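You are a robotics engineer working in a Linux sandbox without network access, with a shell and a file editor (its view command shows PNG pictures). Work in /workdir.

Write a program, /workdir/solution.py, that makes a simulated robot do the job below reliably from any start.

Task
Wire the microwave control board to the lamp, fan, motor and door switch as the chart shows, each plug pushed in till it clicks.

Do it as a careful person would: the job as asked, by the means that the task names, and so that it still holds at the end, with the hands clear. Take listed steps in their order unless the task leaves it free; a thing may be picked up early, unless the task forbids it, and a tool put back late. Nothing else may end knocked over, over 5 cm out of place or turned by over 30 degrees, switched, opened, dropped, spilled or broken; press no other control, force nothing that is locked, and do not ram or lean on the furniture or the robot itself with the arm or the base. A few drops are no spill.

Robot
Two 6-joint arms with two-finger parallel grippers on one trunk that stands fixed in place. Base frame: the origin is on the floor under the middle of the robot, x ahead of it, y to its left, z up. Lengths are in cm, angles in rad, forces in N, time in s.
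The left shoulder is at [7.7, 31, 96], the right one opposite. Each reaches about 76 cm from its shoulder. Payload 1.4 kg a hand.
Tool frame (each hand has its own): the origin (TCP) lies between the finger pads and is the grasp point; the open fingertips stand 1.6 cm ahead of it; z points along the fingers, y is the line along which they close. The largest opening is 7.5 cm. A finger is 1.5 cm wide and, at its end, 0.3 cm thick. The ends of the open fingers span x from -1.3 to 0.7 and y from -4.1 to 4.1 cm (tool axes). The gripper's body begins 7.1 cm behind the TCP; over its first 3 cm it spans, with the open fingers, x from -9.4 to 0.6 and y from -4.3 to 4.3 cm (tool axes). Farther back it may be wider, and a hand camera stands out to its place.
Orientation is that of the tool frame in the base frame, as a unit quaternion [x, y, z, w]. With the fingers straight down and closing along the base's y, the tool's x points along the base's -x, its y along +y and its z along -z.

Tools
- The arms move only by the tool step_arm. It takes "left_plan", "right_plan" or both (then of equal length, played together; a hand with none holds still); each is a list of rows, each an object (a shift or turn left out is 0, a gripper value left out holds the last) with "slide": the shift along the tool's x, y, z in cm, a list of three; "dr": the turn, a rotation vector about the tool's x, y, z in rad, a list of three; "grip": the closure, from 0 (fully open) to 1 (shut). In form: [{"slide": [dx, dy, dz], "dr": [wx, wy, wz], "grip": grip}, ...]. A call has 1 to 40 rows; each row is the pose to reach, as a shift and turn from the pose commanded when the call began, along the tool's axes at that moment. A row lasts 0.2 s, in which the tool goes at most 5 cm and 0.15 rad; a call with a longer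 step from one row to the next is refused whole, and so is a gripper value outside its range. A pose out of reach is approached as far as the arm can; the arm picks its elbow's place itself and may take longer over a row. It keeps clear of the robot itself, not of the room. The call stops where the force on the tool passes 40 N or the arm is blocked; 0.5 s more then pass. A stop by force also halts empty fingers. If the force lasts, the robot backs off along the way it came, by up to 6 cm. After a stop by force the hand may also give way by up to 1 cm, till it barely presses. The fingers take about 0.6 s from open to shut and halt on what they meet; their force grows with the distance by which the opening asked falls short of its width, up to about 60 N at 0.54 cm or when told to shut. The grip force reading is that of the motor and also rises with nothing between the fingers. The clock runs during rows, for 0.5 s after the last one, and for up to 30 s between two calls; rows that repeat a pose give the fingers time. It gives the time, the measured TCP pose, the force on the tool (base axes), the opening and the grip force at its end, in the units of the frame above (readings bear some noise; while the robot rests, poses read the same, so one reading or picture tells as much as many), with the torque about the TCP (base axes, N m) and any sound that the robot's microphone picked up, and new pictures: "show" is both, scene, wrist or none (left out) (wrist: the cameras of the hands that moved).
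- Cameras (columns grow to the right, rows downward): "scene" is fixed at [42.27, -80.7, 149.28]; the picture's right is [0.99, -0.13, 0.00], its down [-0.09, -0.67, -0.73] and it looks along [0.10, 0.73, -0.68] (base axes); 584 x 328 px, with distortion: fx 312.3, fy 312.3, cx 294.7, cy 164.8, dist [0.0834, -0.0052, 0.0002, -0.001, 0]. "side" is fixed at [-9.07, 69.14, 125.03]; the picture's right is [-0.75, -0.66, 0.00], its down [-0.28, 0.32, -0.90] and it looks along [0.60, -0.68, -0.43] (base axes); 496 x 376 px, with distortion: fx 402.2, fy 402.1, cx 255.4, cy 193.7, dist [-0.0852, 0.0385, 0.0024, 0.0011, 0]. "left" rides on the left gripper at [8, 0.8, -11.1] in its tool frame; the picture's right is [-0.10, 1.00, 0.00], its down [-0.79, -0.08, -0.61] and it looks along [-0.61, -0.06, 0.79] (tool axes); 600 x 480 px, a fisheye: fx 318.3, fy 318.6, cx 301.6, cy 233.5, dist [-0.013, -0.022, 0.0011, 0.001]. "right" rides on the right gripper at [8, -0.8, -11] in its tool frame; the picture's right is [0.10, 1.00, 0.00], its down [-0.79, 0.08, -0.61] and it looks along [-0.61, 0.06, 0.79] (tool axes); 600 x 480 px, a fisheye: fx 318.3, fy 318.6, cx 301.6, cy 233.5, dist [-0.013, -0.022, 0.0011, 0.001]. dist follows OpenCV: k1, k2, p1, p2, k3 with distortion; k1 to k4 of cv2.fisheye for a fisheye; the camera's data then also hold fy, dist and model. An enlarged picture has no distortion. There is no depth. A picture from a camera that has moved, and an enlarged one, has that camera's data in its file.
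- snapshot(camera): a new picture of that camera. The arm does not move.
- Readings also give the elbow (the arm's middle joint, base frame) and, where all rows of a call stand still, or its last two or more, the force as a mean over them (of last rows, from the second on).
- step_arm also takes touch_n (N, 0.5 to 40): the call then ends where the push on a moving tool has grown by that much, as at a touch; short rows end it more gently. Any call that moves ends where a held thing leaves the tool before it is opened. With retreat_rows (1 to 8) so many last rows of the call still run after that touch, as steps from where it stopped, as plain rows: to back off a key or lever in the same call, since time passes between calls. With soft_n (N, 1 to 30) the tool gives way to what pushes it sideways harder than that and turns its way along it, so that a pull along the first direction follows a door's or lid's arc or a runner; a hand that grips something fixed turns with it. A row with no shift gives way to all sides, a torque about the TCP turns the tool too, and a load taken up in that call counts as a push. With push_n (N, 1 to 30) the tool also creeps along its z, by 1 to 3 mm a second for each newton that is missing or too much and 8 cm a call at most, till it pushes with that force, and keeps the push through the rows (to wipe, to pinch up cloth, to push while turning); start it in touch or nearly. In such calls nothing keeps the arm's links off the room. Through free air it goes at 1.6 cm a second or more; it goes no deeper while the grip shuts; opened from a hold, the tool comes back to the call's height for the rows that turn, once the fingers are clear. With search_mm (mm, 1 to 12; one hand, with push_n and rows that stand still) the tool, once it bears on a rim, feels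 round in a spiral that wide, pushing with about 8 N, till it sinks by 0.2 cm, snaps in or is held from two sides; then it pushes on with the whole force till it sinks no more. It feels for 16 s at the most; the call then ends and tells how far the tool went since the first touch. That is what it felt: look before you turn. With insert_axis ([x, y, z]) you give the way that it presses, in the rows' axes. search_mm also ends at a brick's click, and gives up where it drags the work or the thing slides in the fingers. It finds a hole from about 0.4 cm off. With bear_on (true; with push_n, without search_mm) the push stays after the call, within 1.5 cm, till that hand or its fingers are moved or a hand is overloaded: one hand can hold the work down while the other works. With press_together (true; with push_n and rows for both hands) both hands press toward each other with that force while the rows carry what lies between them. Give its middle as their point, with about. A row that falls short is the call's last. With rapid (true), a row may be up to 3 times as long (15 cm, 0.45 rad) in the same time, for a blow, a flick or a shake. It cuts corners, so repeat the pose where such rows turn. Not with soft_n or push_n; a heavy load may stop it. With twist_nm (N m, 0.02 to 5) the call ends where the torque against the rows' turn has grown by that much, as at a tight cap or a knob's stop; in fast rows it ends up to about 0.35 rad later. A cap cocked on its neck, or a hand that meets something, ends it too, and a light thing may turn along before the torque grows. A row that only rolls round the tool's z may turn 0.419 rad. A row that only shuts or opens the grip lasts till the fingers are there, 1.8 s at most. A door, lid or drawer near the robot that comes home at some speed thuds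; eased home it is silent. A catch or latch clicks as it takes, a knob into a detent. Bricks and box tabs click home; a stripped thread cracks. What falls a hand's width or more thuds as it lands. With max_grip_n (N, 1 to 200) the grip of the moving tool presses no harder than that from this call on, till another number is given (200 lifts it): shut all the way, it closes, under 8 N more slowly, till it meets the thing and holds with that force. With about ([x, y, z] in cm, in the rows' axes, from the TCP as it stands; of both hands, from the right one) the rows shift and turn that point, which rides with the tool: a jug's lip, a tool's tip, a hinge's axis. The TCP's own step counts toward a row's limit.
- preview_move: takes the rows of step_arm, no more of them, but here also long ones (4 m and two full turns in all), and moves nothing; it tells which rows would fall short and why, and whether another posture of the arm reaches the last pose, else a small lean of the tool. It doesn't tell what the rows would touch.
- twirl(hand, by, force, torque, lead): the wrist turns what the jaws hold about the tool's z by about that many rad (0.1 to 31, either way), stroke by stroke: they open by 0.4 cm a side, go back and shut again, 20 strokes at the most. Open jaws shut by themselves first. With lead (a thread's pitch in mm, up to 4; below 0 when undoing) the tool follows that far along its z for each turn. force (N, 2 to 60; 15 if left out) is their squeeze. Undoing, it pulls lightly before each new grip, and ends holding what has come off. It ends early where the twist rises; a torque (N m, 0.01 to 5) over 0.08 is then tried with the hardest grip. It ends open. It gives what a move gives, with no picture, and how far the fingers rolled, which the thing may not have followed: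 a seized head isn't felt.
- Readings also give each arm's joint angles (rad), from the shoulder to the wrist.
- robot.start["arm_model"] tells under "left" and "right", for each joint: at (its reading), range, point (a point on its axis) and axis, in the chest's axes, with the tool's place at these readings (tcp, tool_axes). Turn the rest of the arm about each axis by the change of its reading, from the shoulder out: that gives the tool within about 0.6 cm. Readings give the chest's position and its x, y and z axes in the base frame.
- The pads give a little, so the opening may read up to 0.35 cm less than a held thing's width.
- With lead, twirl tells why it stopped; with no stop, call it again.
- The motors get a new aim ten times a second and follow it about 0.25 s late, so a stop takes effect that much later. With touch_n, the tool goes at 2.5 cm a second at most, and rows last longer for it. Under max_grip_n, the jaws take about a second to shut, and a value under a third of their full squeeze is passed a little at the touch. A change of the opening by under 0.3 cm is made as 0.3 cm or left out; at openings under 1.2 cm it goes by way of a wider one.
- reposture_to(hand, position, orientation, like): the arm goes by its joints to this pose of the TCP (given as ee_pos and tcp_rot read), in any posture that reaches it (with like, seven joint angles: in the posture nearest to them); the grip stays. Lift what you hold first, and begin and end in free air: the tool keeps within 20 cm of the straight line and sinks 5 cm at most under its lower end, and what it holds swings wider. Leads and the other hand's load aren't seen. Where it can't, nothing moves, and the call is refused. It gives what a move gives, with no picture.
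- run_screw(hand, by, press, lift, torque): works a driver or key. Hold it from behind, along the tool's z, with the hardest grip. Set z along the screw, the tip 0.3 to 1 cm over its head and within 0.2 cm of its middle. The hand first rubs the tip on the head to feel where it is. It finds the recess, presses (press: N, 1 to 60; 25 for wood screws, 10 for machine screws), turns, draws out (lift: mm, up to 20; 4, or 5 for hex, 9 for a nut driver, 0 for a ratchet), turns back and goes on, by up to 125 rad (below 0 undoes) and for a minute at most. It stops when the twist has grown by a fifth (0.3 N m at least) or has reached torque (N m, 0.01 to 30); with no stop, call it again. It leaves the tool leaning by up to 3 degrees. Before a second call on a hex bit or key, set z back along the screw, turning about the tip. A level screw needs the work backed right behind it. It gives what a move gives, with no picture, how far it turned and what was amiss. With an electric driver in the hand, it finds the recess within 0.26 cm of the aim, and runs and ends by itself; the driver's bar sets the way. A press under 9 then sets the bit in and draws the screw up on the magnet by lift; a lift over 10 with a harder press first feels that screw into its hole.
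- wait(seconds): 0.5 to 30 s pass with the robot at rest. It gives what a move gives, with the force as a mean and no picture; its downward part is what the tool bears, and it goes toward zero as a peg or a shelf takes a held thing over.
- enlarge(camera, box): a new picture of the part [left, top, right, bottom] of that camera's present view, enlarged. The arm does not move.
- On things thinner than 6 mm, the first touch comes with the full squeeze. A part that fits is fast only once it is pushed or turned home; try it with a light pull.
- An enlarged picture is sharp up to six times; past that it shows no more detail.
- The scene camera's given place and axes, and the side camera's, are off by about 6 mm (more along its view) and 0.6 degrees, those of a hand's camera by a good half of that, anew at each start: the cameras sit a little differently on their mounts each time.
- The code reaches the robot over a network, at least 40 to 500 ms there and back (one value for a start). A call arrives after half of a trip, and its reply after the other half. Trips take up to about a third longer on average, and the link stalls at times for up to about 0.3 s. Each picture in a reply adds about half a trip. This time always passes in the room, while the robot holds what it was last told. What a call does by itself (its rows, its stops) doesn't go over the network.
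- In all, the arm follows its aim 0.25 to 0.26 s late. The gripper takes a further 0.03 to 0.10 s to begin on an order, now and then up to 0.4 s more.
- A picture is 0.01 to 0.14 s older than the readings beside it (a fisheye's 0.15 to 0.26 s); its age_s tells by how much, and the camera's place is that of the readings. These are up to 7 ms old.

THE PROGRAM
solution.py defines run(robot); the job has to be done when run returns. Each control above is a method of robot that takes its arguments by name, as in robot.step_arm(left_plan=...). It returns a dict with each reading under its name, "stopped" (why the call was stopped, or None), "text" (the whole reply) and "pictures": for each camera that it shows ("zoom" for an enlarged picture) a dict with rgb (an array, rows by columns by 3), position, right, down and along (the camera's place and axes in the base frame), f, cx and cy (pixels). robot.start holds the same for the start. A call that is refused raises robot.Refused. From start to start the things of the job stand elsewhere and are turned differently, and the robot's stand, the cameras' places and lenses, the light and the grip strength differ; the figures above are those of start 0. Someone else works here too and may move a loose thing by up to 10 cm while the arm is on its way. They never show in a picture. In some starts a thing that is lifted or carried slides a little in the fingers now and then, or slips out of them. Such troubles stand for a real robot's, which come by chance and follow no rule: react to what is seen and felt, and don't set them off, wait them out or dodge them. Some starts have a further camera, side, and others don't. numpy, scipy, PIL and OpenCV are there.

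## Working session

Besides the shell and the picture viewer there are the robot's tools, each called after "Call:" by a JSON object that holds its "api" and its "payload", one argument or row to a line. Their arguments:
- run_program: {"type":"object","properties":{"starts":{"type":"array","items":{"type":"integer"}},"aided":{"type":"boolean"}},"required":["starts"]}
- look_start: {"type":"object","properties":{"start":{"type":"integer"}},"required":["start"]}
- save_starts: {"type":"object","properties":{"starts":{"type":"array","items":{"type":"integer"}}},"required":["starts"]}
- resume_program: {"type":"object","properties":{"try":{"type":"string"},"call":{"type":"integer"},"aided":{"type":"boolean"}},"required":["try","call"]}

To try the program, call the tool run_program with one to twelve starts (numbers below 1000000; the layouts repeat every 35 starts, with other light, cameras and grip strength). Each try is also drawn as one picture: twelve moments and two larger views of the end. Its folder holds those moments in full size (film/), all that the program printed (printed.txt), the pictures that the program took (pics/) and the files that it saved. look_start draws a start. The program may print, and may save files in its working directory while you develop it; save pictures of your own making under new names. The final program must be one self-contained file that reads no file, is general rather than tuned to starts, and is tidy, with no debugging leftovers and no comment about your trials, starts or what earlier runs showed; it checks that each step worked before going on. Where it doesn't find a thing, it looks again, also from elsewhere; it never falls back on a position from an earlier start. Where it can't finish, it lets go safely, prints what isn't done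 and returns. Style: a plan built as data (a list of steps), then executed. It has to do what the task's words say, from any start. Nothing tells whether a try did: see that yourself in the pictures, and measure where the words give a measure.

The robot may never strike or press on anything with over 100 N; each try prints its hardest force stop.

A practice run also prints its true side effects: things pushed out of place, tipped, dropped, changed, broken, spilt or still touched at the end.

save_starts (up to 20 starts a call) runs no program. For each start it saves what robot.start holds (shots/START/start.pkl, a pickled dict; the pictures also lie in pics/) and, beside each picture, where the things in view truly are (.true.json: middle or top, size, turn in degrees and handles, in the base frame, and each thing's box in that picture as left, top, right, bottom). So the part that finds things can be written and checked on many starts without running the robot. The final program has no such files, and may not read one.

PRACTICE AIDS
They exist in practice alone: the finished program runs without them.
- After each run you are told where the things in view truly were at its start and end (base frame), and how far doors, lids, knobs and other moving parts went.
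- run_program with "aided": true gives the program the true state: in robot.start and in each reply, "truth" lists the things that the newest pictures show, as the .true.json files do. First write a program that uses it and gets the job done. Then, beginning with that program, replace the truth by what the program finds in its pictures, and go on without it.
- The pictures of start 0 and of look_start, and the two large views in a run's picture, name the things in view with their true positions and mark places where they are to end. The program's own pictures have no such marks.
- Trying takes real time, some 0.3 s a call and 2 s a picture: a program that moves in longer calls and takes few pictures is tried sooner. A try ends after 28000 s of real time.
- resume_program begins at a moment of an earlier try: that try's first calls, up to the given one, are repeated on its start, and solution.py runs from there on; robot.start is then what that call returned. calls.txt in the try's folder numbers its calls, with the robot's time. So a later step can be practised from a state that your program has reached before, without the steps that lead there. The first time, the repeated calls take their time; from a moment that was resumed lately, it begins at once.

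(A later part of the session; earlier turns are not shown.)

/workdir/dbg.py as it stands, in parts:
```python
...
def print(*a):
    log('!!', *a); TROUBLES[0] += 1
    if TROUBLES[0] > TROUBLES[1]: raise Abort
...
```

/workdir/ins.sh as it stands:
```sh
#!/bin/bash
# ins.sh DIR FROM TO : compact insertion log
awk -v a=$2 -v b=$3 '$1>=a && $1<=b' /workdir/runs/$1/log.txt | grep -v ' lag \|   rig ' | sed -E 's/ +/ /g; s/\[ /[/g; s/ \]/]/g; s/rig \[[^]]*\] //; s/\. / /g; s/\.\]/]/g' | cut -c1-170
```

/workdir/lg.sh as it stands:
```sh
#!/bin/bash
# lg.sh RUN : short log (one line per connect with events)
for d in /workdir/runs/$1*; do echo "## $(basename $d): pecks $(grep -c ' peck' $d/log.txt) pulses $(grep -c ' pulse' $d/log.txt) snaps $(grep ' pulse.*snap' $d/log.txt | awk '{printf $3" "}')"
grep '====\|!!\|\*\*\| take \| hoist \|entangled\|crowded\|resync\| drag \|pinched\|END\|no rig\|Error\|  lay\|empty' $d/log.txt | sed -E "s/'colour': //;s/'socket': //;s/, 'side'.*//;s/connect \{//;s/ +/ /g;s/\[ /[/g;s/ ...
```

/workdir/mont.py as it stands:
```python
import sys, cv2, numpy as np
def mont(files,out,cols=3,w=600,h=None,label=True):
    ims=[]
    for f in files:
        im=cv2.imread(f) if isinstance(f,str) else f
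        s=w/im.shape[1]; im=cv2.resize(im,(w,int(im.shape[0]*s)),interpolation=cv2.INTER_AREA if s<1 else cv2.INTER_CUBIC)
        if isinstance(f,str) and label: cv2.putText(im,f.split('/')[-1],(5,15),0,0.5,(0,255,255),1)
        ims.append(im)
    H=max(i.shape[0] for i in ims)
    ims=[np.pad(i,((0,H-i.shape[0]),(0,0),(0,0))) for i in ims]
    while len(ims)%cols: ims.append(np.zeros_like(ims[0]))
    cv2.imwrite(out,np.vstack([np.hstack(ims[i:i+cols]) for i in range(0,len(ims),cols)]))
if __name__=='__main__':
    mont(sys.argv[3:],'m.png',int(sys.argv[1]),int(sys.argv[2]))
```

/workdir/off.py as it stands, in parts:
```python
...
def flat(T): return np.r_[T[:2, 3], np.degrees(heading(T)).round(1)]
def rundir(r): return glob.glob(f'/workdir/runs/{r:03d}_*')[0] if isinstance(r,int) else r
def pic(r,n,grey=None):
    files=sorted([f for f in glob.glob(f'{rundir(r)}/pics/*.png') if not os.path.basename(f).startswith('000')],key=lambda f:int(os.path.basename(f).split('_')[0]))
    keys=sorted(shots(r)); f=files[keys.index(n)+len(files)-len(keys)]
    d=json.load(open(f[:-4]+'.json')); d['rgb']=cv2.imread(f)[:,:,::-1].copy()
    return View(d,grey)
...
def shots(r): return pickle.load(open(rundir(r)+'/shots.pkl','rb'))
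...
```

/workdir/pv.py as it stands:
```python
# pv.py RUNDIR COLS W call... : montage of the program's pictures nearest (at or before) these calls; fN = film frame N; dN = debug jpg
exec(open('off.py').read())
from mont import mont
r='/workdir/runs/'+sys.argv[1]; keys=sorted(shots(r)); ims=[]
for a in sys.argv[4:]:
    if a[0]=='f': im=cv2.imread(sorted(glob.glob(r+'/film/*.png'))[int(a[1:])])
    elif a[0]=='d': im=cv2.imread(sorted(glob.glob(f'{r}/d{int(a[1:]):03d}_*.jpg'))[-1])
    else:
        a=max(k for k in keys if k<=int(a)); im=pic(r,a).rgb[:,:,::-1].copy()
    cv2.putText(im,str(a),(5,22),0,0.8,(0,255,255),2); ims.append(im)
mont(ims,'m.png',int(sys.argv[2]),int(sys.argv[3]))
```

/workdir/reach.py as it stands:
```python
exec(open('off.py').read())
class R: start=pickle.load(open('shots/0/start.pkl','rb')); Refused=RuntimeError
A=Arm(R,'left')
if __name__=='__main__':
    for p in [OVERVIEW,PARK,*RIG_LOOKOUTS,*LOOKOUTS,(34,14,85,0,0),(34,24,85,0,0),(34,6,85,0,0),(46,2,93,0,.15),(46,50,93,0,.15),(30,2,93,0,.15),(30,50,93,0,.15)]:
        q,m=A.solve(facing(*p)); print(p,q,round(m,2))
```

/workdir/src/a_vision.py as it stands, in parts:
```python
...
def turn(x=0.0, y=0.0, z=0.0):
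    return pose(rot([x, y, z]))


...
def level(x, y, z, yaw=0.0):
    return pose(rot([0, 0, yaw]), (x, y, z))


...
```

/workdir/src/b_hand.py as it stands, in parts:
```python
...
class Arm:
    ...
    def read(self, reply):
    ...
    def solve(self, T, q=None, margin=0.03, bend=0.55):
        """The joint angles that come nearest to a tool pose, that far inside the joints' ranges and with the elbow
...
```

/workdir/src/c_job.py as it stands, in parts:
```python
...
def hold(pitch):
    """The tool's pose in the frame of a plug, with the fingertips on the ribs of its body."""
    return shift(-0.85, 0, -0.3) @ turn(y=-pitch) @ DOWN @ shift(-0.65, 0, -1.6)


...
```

```bash
cd /workdir && ./lg.sh 025
```

```text
## 025_start38: pecks 10 pulses 12 snaps 25 28 28 28 25 28 25 
 | 8 entangled {green: 0, red: 1} {green: 1.1673634661732875, red: 8.265574531651163} | 8 hoist green [37.92 -26.07 -104.8] [0 -8.6 0] to [39 -40 -104.8] 18.1 | 18 pinched 0.16 [-0.02 0.2 -0.44] [-2.95 -2.21 15.38] | 38 entangled {yellow: 2, blue: 0} {yellow: 3.365040646197653, blue: 1.4384612976680518} | 38 hoist blue [49.58 34.34 -67.5] [0 -8.6 0] to [35 26 -67.5] 17.4 | 45 pinched 0.18 [-0.22 0.37 -0.35] [0.21 0.12 8.14] | 57 entangled {yellow: 0, blue: 0} {yellow: 1.3568275036271147, blue: 3.3071798129040673} | 57 hoist yellow [43.38 43.68 51.1] [0 -8.6 0] to [35 52 51.1] 18.2 | 64 pinched 0.26 [-0.12 -0.09 -0.34] [-0.57 0.81 8.75]
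 311 yellow | 314 insert left(50,46,29;-0,0) 0.44 | 350 hoist blue [35.16 27.03 83.7] [0 -8.6 0] to [35 40 83.7] 18.7 | 357 pinched 0.18 [-0.01 -0.33 -0.31] [-2.84 2.21 15.42]
 418 blue | 421 drag None(49,28,-21;94,1) None | 421 drag left [43.56 30.71 -22.3] [0 -8.6 0] to [48 32 1.3] 6.2 | 428 pinched 0.18 [-0.24 0.16 -0.66] [-3.13 -0.27 11.71] | 437 move left(47,32,15;105,1) 0.44 | 445 lay [38 26 1.4] [0 0 0.63 55 0 0] | 459 move left(38,26,17;90,2) 0.44 | 470 lay [38 16 1.6] [0 0 0.63 -55 0 -0] | 479 crowded [38.57 15.71 -8.3] | 479 drag None(38,15,-8;89,8) None | 479 drag left [34.52 19.03 -83.4] [0 -8.6 0] to [40 8 1.1] 6.0 | 482 !! blue harness: the lead isnt where it was | 488 crowded [38.4 15.85 -8] | 488 drag None(38,15,-8;88,9) None | 488 drag left [31.01 20.9 19.9] [0 -8.6 0] to [40 14 -78.9] 10.3 | 495 pinched 0.21 [-0.29 -0.89 -0.17] [-1.8 -0.18 13.86] | 510 insert left(37,13,-74;9,29) 0.44 | 529 !! blue harness: the plug has slid in the fingers | 530 lay [40 -2 1] [-0 0 0.1 0 -0 -0] | 541 resync [-1 -10 19 -8 -1 -0] | 543 crowded [39.86 -1.81 -36] | 543 drag None(39,-1,-36;81,0) None | 543 drag left [37.18 3.29 -83.7] [0 -8.6 0] to [40 2 41.6] 6.3 | 544 resync [-2 5 -21 -0 -0 1] | 546 !! blue harness: the lead isnt where it was | 552 crowded [39.64 -1.9 -39.3] | 552 drag None(39,-1,-39;87,0) None | 552 drag left [37.04 3.22 -83.1] [0 -8.6 0] to [40 2 -38.7] 6.0 | 555 !! blue harness: the lead isnt where it was | 561 crowded [39.64 -1.9 -39.4] | 561 move right(39,-1,-39;87,0) 0.44 | 574 lay [40 -6 -38.8] [0 0 0.63 55 -0 0] | 583 crowded [40.1 -5.84 -44.1] | 583 drag None(40,-5,-44;101,-3) None | 583 drag right [37.2 -1.02 -85] [1.3 -8.5 17.2] to [40 -6 41] 5.9 | 590 pinched 0.26 [0.02 -0.04 -0.22] [-3.44 -4.46 6.66] | 600 crowded [37.95 -6.25 -15.4] | 600 drag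 None(37,-6,-15;-21,-23) None | 600 drag right [31.66 -4.47 -54.2] [0 -8.6 0] to [36 2 81] 7.0 | 607 pinched 0.21 [0.29 0.01 -0.15] [-0.74 -0.76 9.12] | 617 move left(32,-4,-61;89,0) 0.44 | 629 lay [38 -2 0.9] [0 0 0.63 -55 0 0] | 638 move left(38,0,-7;95,-9) 0.44 | 647 lay [36 2 -79] [0 -0 0.63 55 0 0] | 656 insert left(36,2,-61;1,26) 0.44 | 674 !! blue harness: the plug has slid in the fingers | 675 lay [38 10 -39] [0 -0 0.1 0 -0 0] | 688 crowded [38.49 12.45 8.6] | 688 drag None(38,12,8;-15,15) None | 688 !! blue harness: there is no free place for the plug | 688 END 1156 cpu 46 15:15:30
## 025_start42: pecks 7 pulses 8 snaps 28 25 25 25 28 25 
 | 9 resync [-2 4 -0 -1 -18 -2] | 12 resync [5 1 7 0 16 -5]
 108 red | 112 drag None(71,-38,-2;-0,0) None | 112 drag right [64.89 -38.41 -2.7] [0 -29.8 0] to [60 -30 3.8] 6.6 | 124 pinched 0.15 [-0.69 -0.17 -0.48] [-1.6 -0.35 6.51] | 133 insert right(59,-30,11;-0,1) 0.44
 210 blue | 214 drag None(70,42,20;0,0) None | 214 drag left [64.96 40.15 20.4] [0 -29.8 0] to [60 34 4.1] 5.8 | 229 pinched 0.15 [-0.45 -0.41 -0.36] [-2.68 -0.92 5.31] | 238 insert left(59,33,4;-0,1) 0.44
 277 blue | 280 insert left(53,39,38;0,0) 0.44 | 322 hoist yellow [62.87 22.48 15.3] [-3.8 -25 -16.9] to [53 48 15.3] 4.8 | 323 resync [2 6 -24 20 -3 -3] | 332 !! yellow harness: the lead isnt where it was | 337 hoist yellow [62.94 22.57 14.9] [-4.5 -29.6 -16.8] to [53 50 14.9] 4.7 | 345 !! yellow harness: the lead isnt where it was | 349 resync [9 -5 27 -18 8 -3] | 350 hoist yellow [62.96 22.55 14.4] [-4.5 -29.6 -16.8] to [53 48 14.4] 4.7 | 351 resync [-7 22 -76 13 6 -7] | 358 !! yellow harness: the lead isnt where it was
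 361 yellow | 362 resync [-4 44 -43 50 20 -9] | 364 drag None(67,24,16;-0,0) None | 364 drag left [62.78 22.67 16.1] [-4.5 -29.6 -16.8] to [60 32 1.6] 5.5 | 365 resync [0 -18 26 -12 -1 -3] | 371 !! yellow harness: the lead isnt where it was | 377 drag None(67,24,16;-0,0) None | 377 drag left [62.75 22.69 16.4] [-4.5 -29.6 -16.8] to [52 32 1.4] 5.3 | 384 !! yellow harness: the lead isnt where it was | 388 resync [-2 -12 14 -22 -2 -7] | 390 drag None(67,24,16;-0,0) None | 390 drag left [62.12 22.48 15.7] [-3.8 -25 -16.9] to [44 32 1.4] 5.6 | 391 resync [1 -33 39 -15 -2 -3] | 395 !! yellow harness: the lead isnt where it was | 395 END 562 cpu 36 15:00:41
## 025_start45: pecks 8 pulses 12 snaps 25 28 25 25 28 28 28 25 
 | 8 entangled {green: 1, red: 0} {green: 4.2105666287951, red: 1.3050802573163294} | 8 hoist red [50.14 -29.38 40.7] [0 -8.6 0] to [37 -46 40.7] 17.5 | 17 pinched 0.22 [-0.05 0.03 -0.11] [0.38 0.65 7.41]
 407 green | 411 END 462 cpu 25 15:00:47
## 025_start46: pecks 15 pulses 12 snaps 25 25 25 25 28 28 25 25 

 264 blue | 267 drag None(75,41,7;-0,-0) None | 267 drag left [68.85 40.89 9.6] [0 -39 0] to [60 30 -7] 6.6 | 276 pinched 0.11 [-0.81 -0.3 -0.35] [-7.63 -1 5.12] | 285 insert left(58,29,-25;-0,0) 0.44 | 368 !! blue harness: the plug is not well between the fingers | 369 lay [46 14 -10.4] [-0 0 0.1 -0 0 -0] | 386 socket 1 empty 0.0 TRUE [-2.1 -0.82 -2.76] | 390 insert left(45,13,-23;-10,0) 0.44
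 423 blue | 426 insert left(62,39,35;0,0) 0.44 | 450 no rig 0.4 0.41 | 450 !! blue harness: the rig is out of sight | 451 lay [42 -2 -7] [0 -0 0.1 0 0 0] | 463 insert left(41,0,-49;0,19) 0.44 | 485 !! blue harness: the plug has slid in the fingers | 486 lay [38 -2 33.3] [0 0 0.1 -0 0 0] | 499 move right(37,-1,-33;86,14) 0.44 | 503 !! blue harness: the plug isnt where it was | 509 insert right(37,-1,-32;0,29) 0.44 | 522 !! blue harness: the plug has slid in the fingers | 523 lay [38 8 -9.4] [0 0 0.1 -0 -0 -0] | 535 insert left(37,7,-22;16,1) 0.44
 590 green | 594 END 935 cpu 70 15:10:25
## 025_start48: pecks 17 pulses 11 snaps 28 31 25 28 28 25 
 | 5 no rig 0.0 0.3 | 10 entangled {green: 0, red: 1} {green: 8.780440844505836, red: 2.1523785058938576} | 10 hoist green [44.97 -18.04 -89.6] [0 -8.6 0] to [35 -38 -89.6] 18.1 | 17 pinched 0.12 [0.17 0.43 -0.1] [-1.79 -0.1 6.84]
 82 green | 85 move right(49,-20,43;90,-3) 0.44 | 93 lay [46 -20 -6.7] [0 0 0.63 55 -0 -0] | 102 insert right(46,-19,-21;-0,-2) 0.44
 186 red | 189 move right(63,-22,-27;0,0) 0.44 | 199 lay [42 12 -6.7] [0 0 0.1 0 -0 0] | 208 move left(40,10,48;90,1) 0.44 | 217 lay [38 6 -7.1] [0 0 0.63 55 0 -0] | 226 move left(37,6,53;90,1) 0.44 | 239 lay [40 4 36.2] [0 0 0.63 -55 0 -0] | 253 insert left(42,0,39;0,7) 0.44 | 266 ** step_arm None heard: pop | 380 !! red harness: the plug doesnt find the hole | 381 lay [42 16 35.9] [0 -0 0.1 -0 0 -0] | 396 resync [-0 -6 17 -7 -0 3] | 398 socket 2 empty 0.0 TRUE [-4.2 2.03 -2.96] | 401 crowded [42.13 15.56 55] | 401 drag None(42,15,55;0,0) None | 401 drag left [39.59 10.69 69.1] [0 -8.6 0] to [42 18 -44.2] 5.8 | 411 pinched 0.17 [-0.1 -0.41 -0.02] [-1.03 0.56 6.56] | 421 move left(35,11,-35;59,0) 0.44 | 435 lay [38 12 -44.5] [0 0 0.63 55 -0 -0] | 449 move left(39,12,-49;73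,9) 0.44 | 469 lay [38 16 -4] [-0 0 0.63 -55 0 -0] | 483 crowded [41.01 13.42 -33.5] | 483 drag None(41,13,-33;70,23) None | 483 drag left [36.1 13.03 72.7] [0 -8.6 0] to [42 14 -84.5] 7.9 | 492 pinched 0.0 [-0.18 -0.41 -0.11] [-0.06 1 12.75] | 502 crowded [37.8 13.74 -35.8] | 502 drag None(37,13,-35;75,0) None | 502 drag left [32.56 15.79 66.8] [0 -8.6 0] to [40 12 76] 6.9 | 503 resync [-3 -2 -2 -20 -2 -2] | 510 pinched 0.24 [0.01 -0.25 -0.05] [-0.63 1.71 11.93] | 519 crowded [44.02 10.26 -17.6] | 519 drag None(44,10,-17;63,4) None | 519 drag left [38.32 10.9 57.9] [0 -8.6 0] to [36 8 -84.5] 6.1 | 531 pinched 0.19 [0.25 -0.34 -0.24] [-2.41 1.71 8.42] | 541 insert left(37,10,-9;-0,8) 0.44 | 542 resync [-1 7 -16 21 -3 0]
 589 blue | 590 resync [-3 7 -14 -0 -14 2] | 593 insert left(64,47,13;-0,-0) 0.52 | 594 resync [-1 26 -66 33 -4 4]
 664 blue | 667 insert left(55,46,40;0,0) 0.44 | 668 resync [-0 19 19 -16 3 6] | 747 resync [-5 8 36 -30 -1 -2]
 748 yellow | 749 resync [-3 8 -21 15 -2 4] | 751 END 958 cpu 51 15:12:48
## 025_start49: pecks 7 pulses 9 snaps 25 28 28 28 25 25 
 | 8 entangled {green: 1, red: 0} {green: 1.325750709005823, red: 4.8095471796029905} | 8 hoist red [34.48 -32.01 88.9] [0 -8.6 0] to [35 -32 88.9] 18.5 | 16 ** step_arm stopped in row 4 (right hand): the force on the tool passed its limit at 40 N (the readings ar | 16 !! red harness: the right arm was stopped: stopped in row 4 (right hand): the force on the tool passed its | 22 entangled {green: 1, red: 0} {green: 1.225147187023957, red: 4.6209661559382464} | 22 hoist red [34.4 -31.97 86.9] [0 -8.6 0] to [35 -32 86.9] 18.4 | 29 pinched 0.16 [0 0.1 -0.02] [-2.79 0.7 13.58] | 41 entangled {green: 1, red: 0} {green: 1.6084306972189668, red: 5.14201916747383} | 41 hoist red [34.88 -32.98 -73.9] [0 -8.6 0]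 to [35 -52 -73.9] 18.7 | 48 pinched 0.16 [0.19 0.09 -0.05] [-2.31 -0.38 12.43]
 297 blue | 300 insert left(45,41,61;-0,-1) 0.44 | 335 hoist yellow [62.8 24.55 19] [0 -29.8 0] to [49 44 19] 7.1 | 342 !! yellow harness: the lead isnt where it was | 347 hoist yellow [62.86 24.57 19.4] [0 -29.8 0] to [49 44 19.4] 7.0 | 353 !! yellow harness: the lead isnt where it was | 358 hoist yellow [62.78 24.64 20.5] [0 -29.8 0] to [49 44 20.5] 7.1 | 365 !! yellow harness: the lead isnt where it was
 368 yellow | 372 drag None(69,27,20;-0,0) None | 372 drag left [62.85 24.54 18.2] [0 -29.8 0] to [56 30 7.8] 7.2 | 376 !! yellow harness: the lead isnt where it was | 383 drag None(70,22,21;-0,-0) None | 383 !! yellow harness: the lead is out of reach | 383 END 485 cpu 32 14:59:58
## 025_start51: pecks 10 pulses 17 snaps 25 28 28 28 34 28 28 25 
 | 8 entangled {green: 0, red: 4} {green: 1.5027137981813397, red: 4.545418252394428} | 8 hoist green [42.58 -47.16 -50.9] [0 -8.6 0] to [37 -30 -50.9] 17.7 | 16 pinched 0.15 [0.04 -0.04 0.15] [-1.22 0.58 6.07]
 189 blue | 192 move left(47,25,47;-1,-1) 0.44 | 201 lay [38 16 13] [0 0 0.1 0 -0 0] | 210 insert right(38,16,17;0,0) 0.52
 438 yellow | 442 END 555 cpu 37 15:03:34
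## 025_start60: pecks 18 pulses 13 snaps 25 25 28 28 28 25 
 | 8 entangled {green: 0, red: 0} {green: 13.383615271005592, red: 1.1457361054911708} | 8 hoist red [53.09 -35.05 84.5] [0 -8.6 0] to [55 -40 84.5] 18.7 | 16 pinched 0.2 [-0.06 -0.2 -0.13] [0.27 0.14 6.8]
 219 yellow | 223 insert left(51,30,21;0,-0) 0.44 | 260 ** step_arm stopped in row 5 (left hand): the force on the tool passed its limit at 43 N (the readings ar | 333 !! yellow harness: the plug doesnt find the hole | 334 lay [48 24 4.1] [0 -0 0.1 -0 -0 0] | 346 resync [20 -91 43 11 10 40] | 348 socket 0 empty 0.0 TRUE [0.23 -3 -2.56] | 352 insert left(49,34,36;-0,-0) 0.44
 397 yellow | 402 drag None(47,21,-9;-0,-14) None | 402 drag left [36.97 23.07 4.8] [0 -8.6 0] to [44 18 -36.1] 11.1 | 410 pinched 0.14 [0.33 0.03 0.22] [-0.21 -1.06 7.01] | 419 drag None(47,21,-9;-1,-10) None | 419 drag left [37.26 22.49 25] [0 -8.6 0] to [44 18 43.4] 11.1 | 431 pinched 0.19 [0.07 0.77 0.09] [-1.66 1.68 8.84] | 440 move left(42,15,0;134,0) 0.44 | 453 !! yellow harness: the fingers didnt close on the plug | 459 move left(42,15,-2;126,0) 0.52 | 473 !! yellow harness: the fingers didnt close on the plug | 479 drag None(42,15,-2;123,0) None | 479 drag left [37.63 17.69 -49.1] [0 -8.6 0] to [44 14 3.6] 5.9 | 487 pinched 0.2 [0.4 -0.11 0.03] [-0.07 0.48 9.63] | 494 resync [2 5 0 12 10 13] | 496 move left(43,16,38;90,9) 0.44 | 497 resync [-1 -4 5 -3 -1 -15] | 507 lay [44 22 3.1] [0 0 0.63 -55 0 -0] | 521 move left(45,21,18;90,5) 0.44 | 534 lay [38 8 3.5] [0 0 0.63 55 0 -0] | 543 move left(38,7,-16;75,7) 0.44 | 546 !! yellow harness: the plug isnt where it was | 555 move left(40,7,-13;113,-2) 0.44 | 566 lay [42 8 43.1] [0 0 0.1 0 0 0] | 575 move left(42,8,25;102,11) 0.44 | 585 lay [40 10 -36.4] [0 0 0.63 -55 -0 0] | 596 insert left(40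,10,-31;5,12) 0.44 | 676 hoist blue [62.87 30.28 27.8] [0 -25.2 0] to [45 50 27.8] 4.8 | 677 resync [-6 -18 18 -1 6 -3] | 691 pinched 0.09 [-0.65 -0.26 -0.1] [-2.34 0.23 1.68] | 693 ** step_arm stopped in row 9 (left hand): the held thing left the tool; the commanded pose is now the mea | 693 !! blue harness: the left arm was stopped: stopped in row 9 (left hand): the held thing left the tool; th | 699 hoist blue [63.76 29.84 14.5] [0 -25.2 0] to [41 42 14.5] 4.6 | 710 pinched 0.14 [0.06 -0.01 0.03] [-2.37 -0.1 4.18] | 713 ** step_arm stopped in row 11 (left hand): the arm was blocked; the commanded pose is now the measured on | 713 !! blue harness: the left arm was stopped: stopped in row 11 (left hand): the arm was blocked; the comman | 713 END 1037 cpu 55 15:13:01
## 025_start62: pecks 1 pulses 1 snaps 25 
 | 1 resync [-5 -2 16 -14 -18 -3] | 6 resync [16 2 -4 2 23 11] | 8 entangled {green: 2, red: 0} {green: 4.996221871210052, red: 1.8271240578372132} | 8 hoist red [46.22 -41.98 -72.2] [0 -8.6 0] to [43 -52 -72.2] 16.7 | 18 pinched 0.15 [-0.04 0.18 0.26] [0.5 0.42 3.72] | 28 resync [-10 -11 2 -2 -5 5] | 30 resync [-1 -2 1 -2 -18 -7]
 83 blue | 86 crowded [58.51 23.88 46.6] | 86 drag None(58,23,46;-0,-0) None | 86 drag left [54.37 18.84 49.7] [0 -8.6 0] to [42 -4 10.7] 6.6 | 87 resync [-3 -14 26 -9 -6 -8] | 100 pinched 0.25 [-0.24 -1.07 -0.67] [-2.32 -0.25 4.78] | 102 ** step_arm None heard: pop | 107 resync [1 -11 16 -22 15 3] | 109 crowded [44.33 -3.92 17.1] | 109 drag None(44,-3,17;85,-27) None | 110 resync [-14 -2 11 4 3 -14] | 110 drag right [35.98 -4.94 5] [0 -8.6 0] to [42 -10 -29.5] 8.6 | 118 pinched 0.0 [0.39 -0.01 0.24] [-1.62 -0.47 9.56] | 127 crowded [44 -4.2 14.2] | 127 insert right(44,-4,14;3,5) 0.44 | 130 !! blue harness: the plug isnt where it was | 136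 crowded [44.06 -4.24 10.7] | 136 drag None(44,-4,10;75,-31) None | 136 drag right [35.99 -5.75 3] [0 -8.6 0] to [42 -10 49.1] 8.5 | 153 pinched 0.21 [0.14 -0.02 -0.04] [-2.35 -2.53 8.73] | 162 move right(40,-10,75;107,-2) 0.44 | 163 resync [7 6 -1 1 20 3] | 184 lay [42 -14 9.4] [0 -0 0.63 -55 0 -0] | 195 move right(42,-13,28;111,0) 0.44 | 216 lay [42 -18 -31] [-0 0 0.63 55 0 -0] | 226 resync [-2 3 13 -4 -15 -3] | 228 insert right(42,-16,-6;-40,-12) 0.44 | 243 !! blue harness: the fingers didnt close on the plug | 249 insert right(42,-16,-4;-20,-6) 0.52 | 266 !! blue harness: the fingers didnt close on the plug | 272 move right(42,-16,-3;-19,-7) 0.44 | 273 resync [-9 1 5 -0 -5 -11] | 293 !! blue harness: the fingers didnt close on the plug | 297 resync [13 7 10 -5 13 1] | 299 insert right(42,-16,-3;-20,-7) 0.6 | 300 resync [-12 1 8 1 -4 -6] | 308 !! blue harness: the plug isnt where it was | 312 resync [12 4 12 -1 11 -4] | 314 move right(42,-16,-2;-19,-5) 0.52 | 322 !! blue harness: the plug isnt where it was | 322 END 448 cpu 27 14:57:27
## 025_start69: pecks 6 pulses 8 snaps 28 25 25 25 28 25 
 | 9 resync [-1 9 7 -13 -18 -6] | 12 resync [7 9 3 -6 16 -1] | 14 resync [-1 -0 17 -3 2 -2] | 16 resync [10 6 -14 -12 -6 2]
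 147 red | 150 insert right(55,-37,-42;-0,1) 0.44 | 197 resync [3 6 17 -7 3 1]
 199 blue | 200 resync [-4 16 -38 10 -0 -8] | 203 insert left(45,43,-4;0,-0) 0.44 | 204 resync [-11 5 12 6 5 -6] | 262 resync [9 5 17 5 -8 6]
 264 blue | 267 insert left(42,43,67;0,0) 0.44 | 317 hoist yellow [57.03 29.02 8] [0 -8.6 0] to [49 40 8] 12.4 | 318 resync [2 -3 22 0 -8 -1] | 334 pinched 0.24 [-0.19 0.01 0.1] [-5.54 0.69 3.21] | 348 resync [-2 -16 24 -15 -8 8] | 349 hoist yellow [56.2 30.17 121.1] [-2.6 -8.3 -34.3] to [41 34 121.1] 18.4 | 350 resync [3 0 -61 21 -6 -1] | 366 pinched 0.19 [0.23 0.46 0.32] [-0.16 0.51 5.83] | 381 hoist yellow [48.85 32.04 84] [0 -8.6 0] to [39 38 84] 20.3 | 395 pinched 0.0 [-0.06 -0.42 0.23] [1.83 1.48 8.94]
 404 yellow | 408 move left(57,37,-20;99,0) 0.44 | 409 resync [4 14 -17 -2 1 9] | 434 lay [58 38 -25] [-0 -0 0.63 55 0 0] | 446 insert left(58,39,-25;12,0) 0.44 | 452 !! yellow harness: the plug isnt where it was | 459 insert left(58,38,-26;13,-0) 0.52 | 486 lay [54 44 14.7] [-0 0 0.63 55 0 0] | 501 insert left(54,45,10;11,7) 0.44 | 509 !! yellow harness: the plug isnt where it was | 516 move left(54,45,11;113,4) 0.44 | 546 !! yellow harness: the fingers didnt close on the plug | 550 resync [3 7 32 -10 6 11] | 553 move left(54,44,10;114,4) 0.52 | 554 resync [1 18 -38 3 1 -1] | 576 !! yellow harness: the fingers didnt close on the plug | 580 resync [3 6 23 6 0 10] | 583 drag None(53,44,9;127,0) None | 583 drag left [48.3 43.37 16.2] [0 -8.6 0] to [48 38 15] 5.9 | 584 resync [0 16 -21 7 -5 -6] | 600 pinched 0.13 [0 0.07 0.01] [-4.64 -1.23 6.6] | 609 move left(47,38,2;91,1) 0.44 | 635 lay [44 30 14.8] [0 0 0.63 -55 -0 -0] | 647 move left(44,28,-34;89,0) 0.44 | 669 lay [40 30 -25.8] [0 0 0.63 55 0 0] | 683 move left(41,32,-25;89,1) 0.44 | 705 lay [38 38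 14.8] [0 0 0.63 55 0 0] | 717 resync [2 14 1 20 2 7] | 720 move left(37,39,29;115,0) 0.44 | 743 lay [42 34 54.8] [0 -0 0.63 -55 -0 -0] | 751 END 1142 cpu 46 15:11:52
```

```bash
cd /workdir && python3 - <<'EOF'
exec(open('off.py').read())
from mont import mont
ims=[]
for r,n in (('025_start42',322),('025_start42',332),('025_start49',342),('025_start48',252),('025_start48',268),('025_start62',85),('025_start62',103),('025_start60',676),('025_start69',317)):
    r='/workdir/runs/'+r; keys=[k for k in sorted(shots(r)) if k<=n]
    if n not in (332,342): keys=[k for k in keys if pic(r,k).lens is not None][-1:] if 0 else [next(k for k in keys[::-1] if pic(r,k).lens is not None)]
    im=pic(r,keys[-1]).rgb[:,:,::-1].copy(); cv2.putText(im,r[-2:]+':'+str(keys[-1]),(5,22),0,0.8,(0,255,255),2); ims.append(im)
mont(ims,'m.png',3,520)
EOF
./ins.sh 025_start60 250 285 | cut -c1-150
```

```text
 251 peck [0 0] 4 [-0.2 -0.01 0.02]
 253 nose 0 [-0 -0.09 -0.02 -0.2 0.1 -0.2] 0.08 0.76 0.99/1.00 held [-0.03 -0.06 0.2] TRUE [-0.21 -0.05 0.24]
 254 pulse 25 [0.1 -0.1 0.1] [0.35 0.08 -0.03 -0.3 -0.3 0.2]
 255 nose 2 [0.1 0.05 -0 -0.8 1.3 0.1] 0.19 0.72 0.82/1.00 held [-0.11 -0.02 1.3] TRUE [0.12 0.1 0.24]
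 256 pulse 28 [0.5 -0.7 0.1] [3.73 -0.13 2.22 -0.9 -8 1.4]
 259 nose None [0.46 -0.16 2.51 -0.8 -8.9 7] 0.46 0.71 0.90/0.90 held [-0.12 -0.01 1.2] TRUE [0.36 -0.51 2.44]
 260 ** step_arm stopped in row 5 (left hand): the force on the tool passed its limit at 43 N (the readings are from after the stop); the commanded po
 260 pulse 31 [0.9 3.4 -3.4] stopped in row 5 (left hand): the force on the tool passed its limit at 43 N (the readings are from after the stop); the 
 261 nose 2 [-3.7 0.79 -0 2.6 -5.8 -1.5] 0.13 0.75 0.04/0.37 held [0.01 0.38 -4.7] TRUE [0.29 0.2 0.34]
 269 peck [0.05 0.03] 4 [-2.49 -0.35 3.2]
 271 nose 0 [-0 -0.74 5.43 -2.1 -4.4 1.9] -1.46 0.59 0.37/0.40 held [0.01 0.38 -4.7] TRUE [2.96 -0.54 4.64]
 279 peck [0.3 -0.3] 4 [-0.06 -0.32 3.31]
 281 nose 0 [0 -0.29 8.14 -2.3 -9.9 2.9] 1.27 0.99 0.37/0.41 held [0.02 0.38 -4.7] TRUE [4.08 -0.2 5.64]
```

View /workdir/m.png

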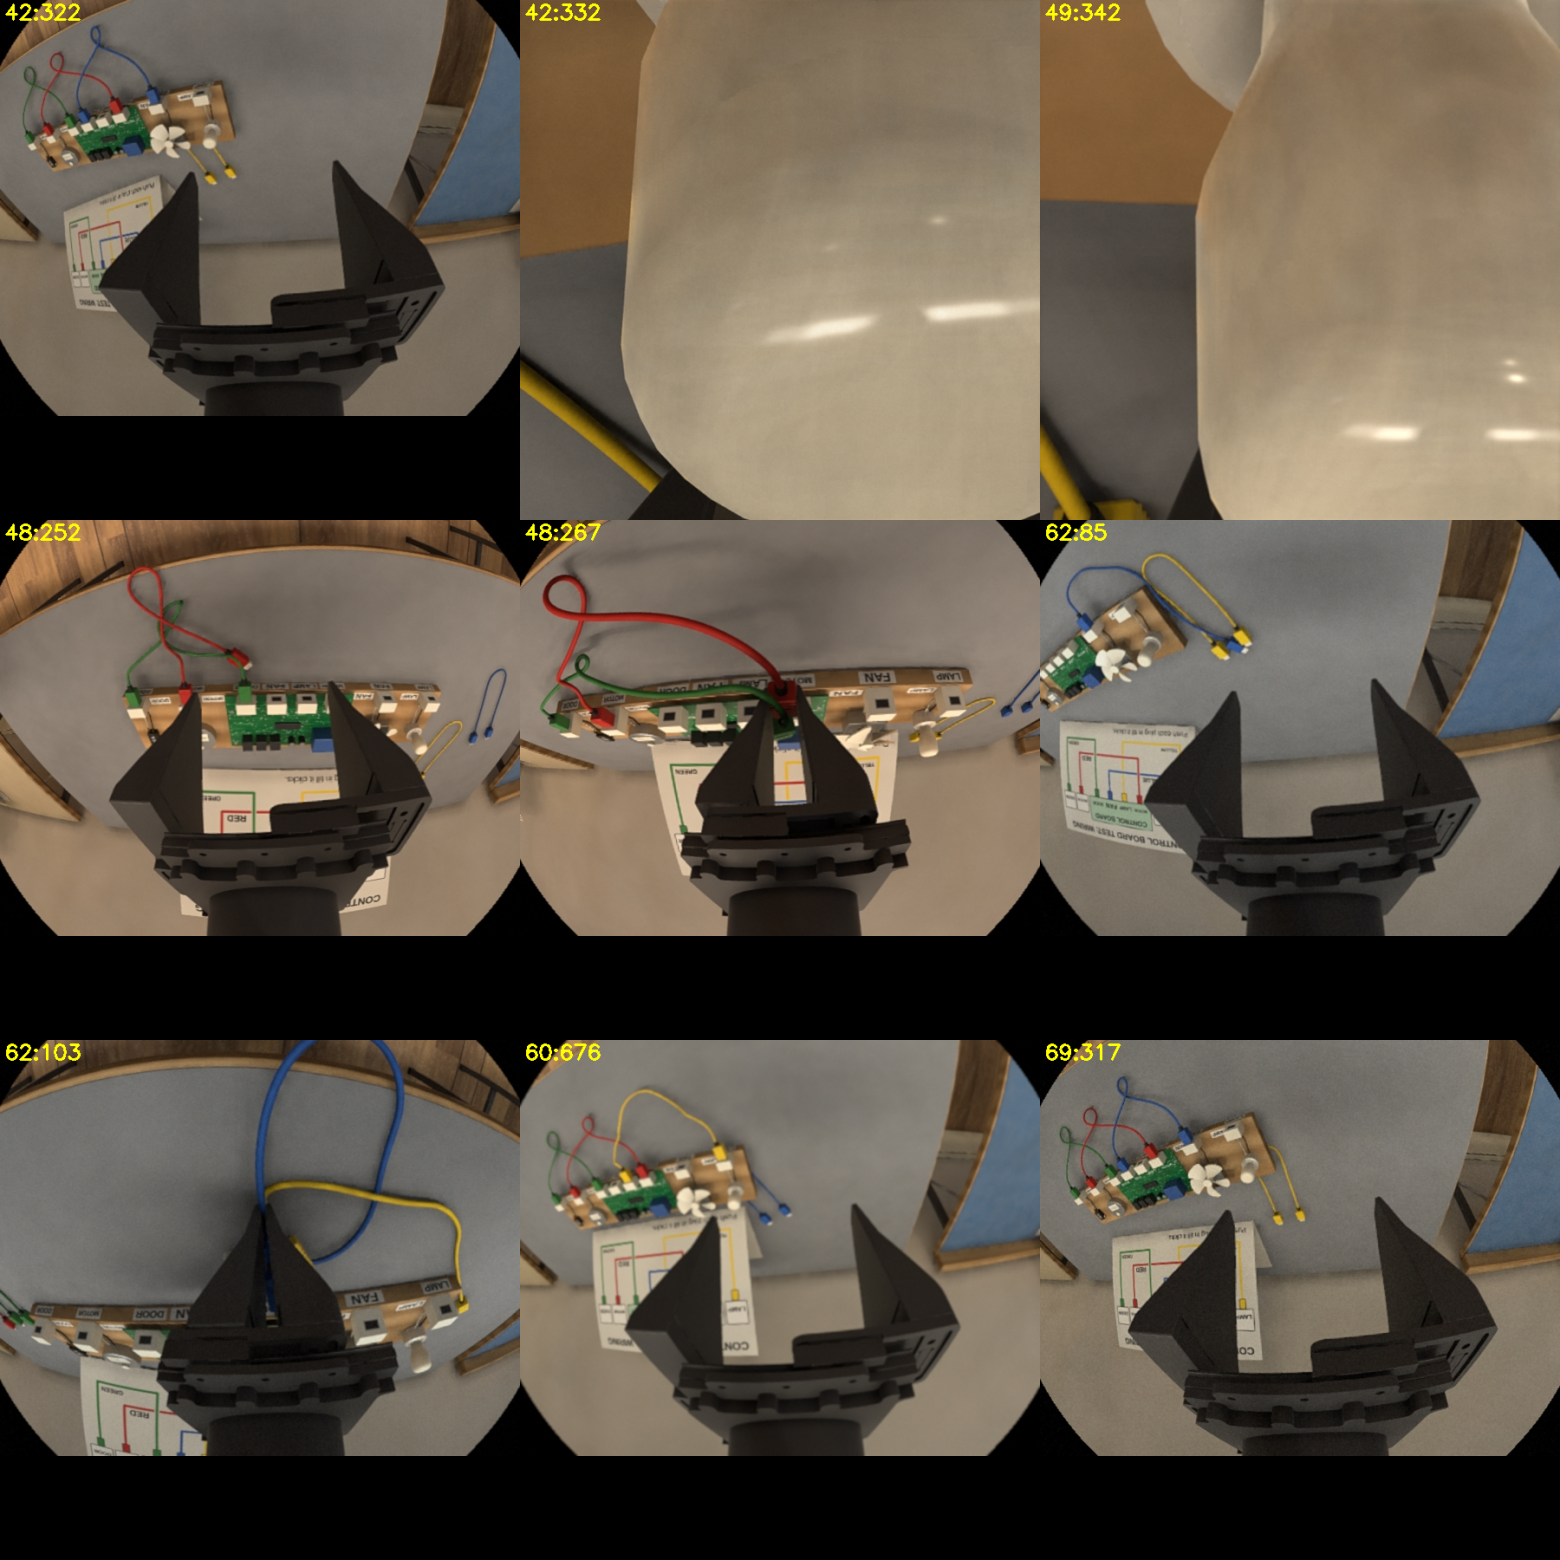

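```bash
cd /workdir && ./ins.sh 025_start60 676 713 | cut -c1-130; echo; ./ins.sh 025_start69 317 404 | grep -v ' lead \|resync' | cut -c1-130; echo; ./lg.sh 023_start7 | tail -3 | cut -c1-500;  ./lg.sh 023_start25 | tail -2 | cut -c1-500; ./lg.sh 022_start34 | tail -2 | cut -c1-500; python3 -c "
exec(open('reach.py').read().split('if __name__')[0]); print(A.limits.T)"; python3 pv.py 025_start69 4 390 338 343 348 369 375 380 398 403
```

```text
 676 hoist blue [62.87 30.28 27.8] [0 -25.2 0] to [45 50 27.8] 4.8
 677 resync [-6 -18 18 -1 6 -3]
 682 lead 3.5 [63.17 29.71 27.8]
 689 lead 1.2 [63.1 29.84 27.8]
 691 pinched 0.09 [-0.65 -0.26 -0.1] [-2.34 0.23 1.68]
 693 ** step_arm stopped in row 9 (left hand): the held thing left the tool; the commanded pose is now the measured one 
 693 !! blue harness: the left arm was stopped: stopped in row 9 (left hand): the held thing left the tool; the commanded pose is 
 699 hoist blue [63.76 29.84 14.5] [0 -25.2 0] to [41 42 14.5] 4.6
 703 lead 3.5 [63.94 29.26 14.5]
 708 lead 1.2 [63.87 29.49 14.5]
 710 pinched 0.14 [0.06 -0.01 0.03] [-2.37 -0.1 4.18]
 713 ** step_arm stopped in row 11 (left hand): the arm was blocked; the commanded pose is now the measured one 
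 713 !! blue harness: the left arm was stopped: stopped in row 11 (left hand): the arm was blocked; the commanded pose is now the 
 713 END {7: 'green', 5: 'green', 6: 'red', 2: 'red', 0: 'yellow', 3: 'yellow'} 1037 cpu 55 15:13:01

 317 hoist yellow [57.03 29.02 8] [0 -8.6 0] to [49 40 8] 12.4
 334 pinched 0.24 [-0.19 0.01 0.1] [-5.54 0.69 3.21]
 337 hoisted 11 [4.4 0.41 4.3] [-4.39 -1.23 -9.53]
 338 hoisted 14 [3.43 0.42 3.93] [-1.79 -0.94 -9.5]
 339 hoisted 17 [3.85 0.26 5.49] [1.68 -1.12 -10.58]
 340 hoisted 20 [3.85 0.26 6.02] [-1.29 -0.83 -13.17]
 341 hoisted 23 [3.71 0.15 6.49] [11.63 -1.58 -8.81]
 343 landed 0.24 [-0.54 -0.6 0.23] [1.79 -0.49 1.58]
 349 hoist yellow [56.2 30.17 121.1] [-2.6 -8.3 -34.3] to [41 34 121.1] 18.4
 366 pinched 0.19 [0.23 0.46 0.32] [-0.16 0.51 5.83]
 369 hoisted 11 [0.44 2.95 3.99] [-9.38 -6.81 -12.37]
 370 hoisted 14 [-1.09 3.14 4.05] [-4.66 -6.45 -14.74]
 371 hoisted 17 [-1.31 3.08 5.65] [7.39 -6.42 -14.4]
 372 hoisted 20 [-0.19 3.07 7.13] [8.8 -6.55 -13.94]
 373 hoisted 23 [-0.78 3.32 7.31] [-0.13 -7.84 -17.64]
 375 landed 0.14 [0.85 -1.6 -0.25] [1.16 -2.17 1.29]
 381 hoist yellow [48.85 32.04 84] [0 -8.6 0] to [39 38 84] 20.3
 395 pinched 0.0 [-0.06 -0.42 0.23] [1.83 1.48 8.94]
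 398 hoisted 11 [0.05 0.01 0.22] [-4.95 -0.22 -0.13]
 400 landed 0.0 [0.21 -0.28 0.1] [0.15 -0.58 1.57]
 404 ==== connect {'colour': 'yellow', 'side': 'left', 'socket': 0} 629 cpu 29 15:03:57

## 023_start7: pecks 5 pulses 7 snaps 28 25 28 25 

 212 yellow, 0 | 216 drag None(68,24,17;-0,0) None | 217 drag left [63.68 22.78 -19.7] 0.52 to [57.57 32 2.6] 4.6 | 230 pinched 0.14 [-0.42 0.56 -0.34 -0.6 -0.8 -0.4] [-3.21 0.74 4.7] | 238 drag None(58,30,7;2,0) None | 239 drag left [55.11 29.22 -89] 0.6 to [56.91 32 2.9] 3.9 | 246 pinched 0.0 [0.2 0.45 0.06 -0.7 0.1 -0] [2.95 2.51 6.38] | 254 drag None(53,32,95;-1,-1) None | 255 !! yellow: the lead is out of reach | 258 drag None(53,32,95;-1,-1) None | 259 drag left [53.54 29.68 -75] 0.6 to [5
 96 red, 6 | 100 drag None(51,-24,-90;-11,-10) None | 101 drag right [47.54 -14.08 -38.9] 0.3 to [52.05 -26 7.2] 11.1 | 109 pinched 0.0 [-0.59 -0.68 -0.4 1.7 -1.3 -0.5] [-2.07 -2.16 10.19] | 110 ** step_arm None heard: pop | 118 insert right(51,-29,-26;-0,0) 0.44
 177 red, 2 | 202 !! red: no loose plug is in sight | 228 !! red: no loose plug is in sight | 254 !! red: no loose plug is in sight | 280 !! red: no loose plug is in sight | 306 !! red: no loose plug is in sight | 332 !! red: no loose plug is in sight | 332 END 526 cpu 68 13:51:31

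 65 green, 5 | 68 insert right(64,-27,6;-0,1) 0.44 | 131 END 150 cpu 8 13:25:31
[[-2.58 -1.54  0.03 -1.54  0.03 -2.06]
 [ 3.02  2.06  3.05  1.54  3.11  2.06]]
```

View /workdir/m.png

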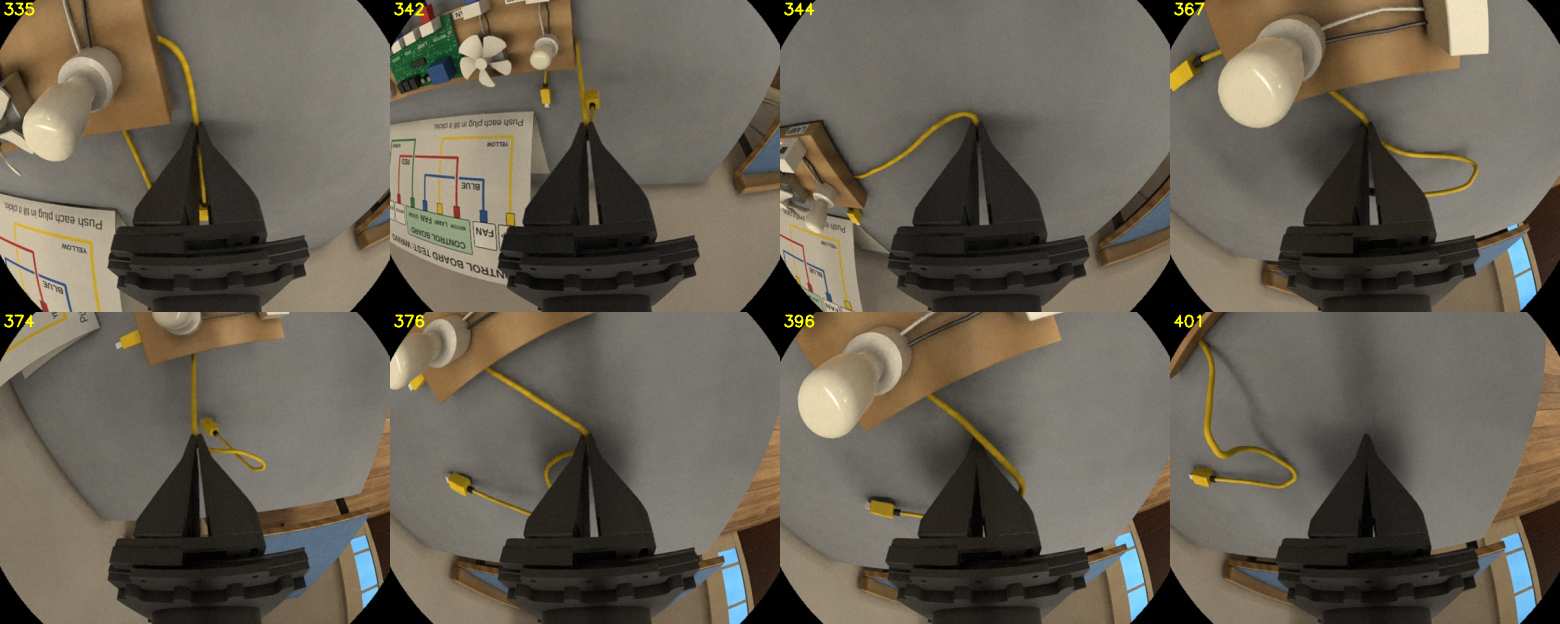

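```bash
cd /workdir && ls runs/025_start38/state* runs/025_start48/state* | sed 's/.*runs//' | tr '\n' ' '; sed -n '459p' runs/025_start38/calls.txt | cut -c1-100; sed -n '208p' runs/025_start48/calls.txt | cut -c1-100; grep gripped runs/025_start48/log.txt | tr '\n' ' '; python3 - <<'EOF'
exec(open('/workdir/reach.py').read().split("if __name__")[0])
for (x,y,z) in ((40,20,84),(40,10,84),(44,35,84),(38,0,84),(40,20,90)):
  for yaw in (0,0.7,-0.7):
    out=[]
    for s in (1,-1):
        q=A.solve(level(x,y,z,yaw)@hold(.44))[0]; best=0
        for r in range(5,181,5):
            q,m=A.solve(level(x,y,z,yaw)@turn(x=s*np.radians(r))@hold(.44),q,margin=0.06)
            if m>1: break
            best=r
        out.append(s*best)
    print((x,y,z),yaw,out,end=' | ')
  print()
EOF
```

```text
/025_start38/state_078_connect.pkl /025_start38/state_121_connect.pkl /025_start38/state_195_connect.pkl /025_start38/state_234_connect.pkl /025_start38/state_274_connect.pkl /025_start38/state_311_connect.pkl /025_start38/state_368_connect.pkl /025_start38/state_418_connect.pkl /025_start48/state_042_connect.pkl /025_start48/state_082_connect.pkl /025_start48/state_142_connect.pkl /025_start48/state_186_connect.pkl /025_start48/state_589_connect.pkl /025_start48/state_664_connect.pkl /025_start48/state_748_connect.pkl 459 708.2 s enlarge
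208 294.1 s enlarge
  55   gripped 1.39   93   gripped 1.2  110   gripped 1.39  158   gripped 1.39  199   gripped 1.39  217   gripped 1.2  239   gripped 1.2  263   gripped 1.42  435   gripped 1.2  469   gripped 1.22  553   gripped 1.42  616   gripped 1.39  690   gripped 1.39 (40, 20, 84) 0 [75, -90] | (40, 20, 84) 0.7 [40, -70] | (40, 20, 84) -0.7 [85, -65] | 
(40, 10, 84) 0 [55, -80] | (40, 10, 84) 0.7 [25, -70] | (40, 10, 84) -0.7 [90, -80] | 
(44, 35, 84) 0 [90, -80] | (44, 35, 84) 0.7 [55, -80] | (44, 35, 84) -0.7 [75, -40] | 
(38, 0, 84) 0 [35, -80] | (38, 0, 84) 0.7 [15, -75] | (38, 0, 84) -0.7 [85, -90] | 
(40, 20, 90) 0 [70, -90] | (40, 20, 90) 0.7 [30, -75] | (40, 20, 90) -0.7 [85, -60] | 
```

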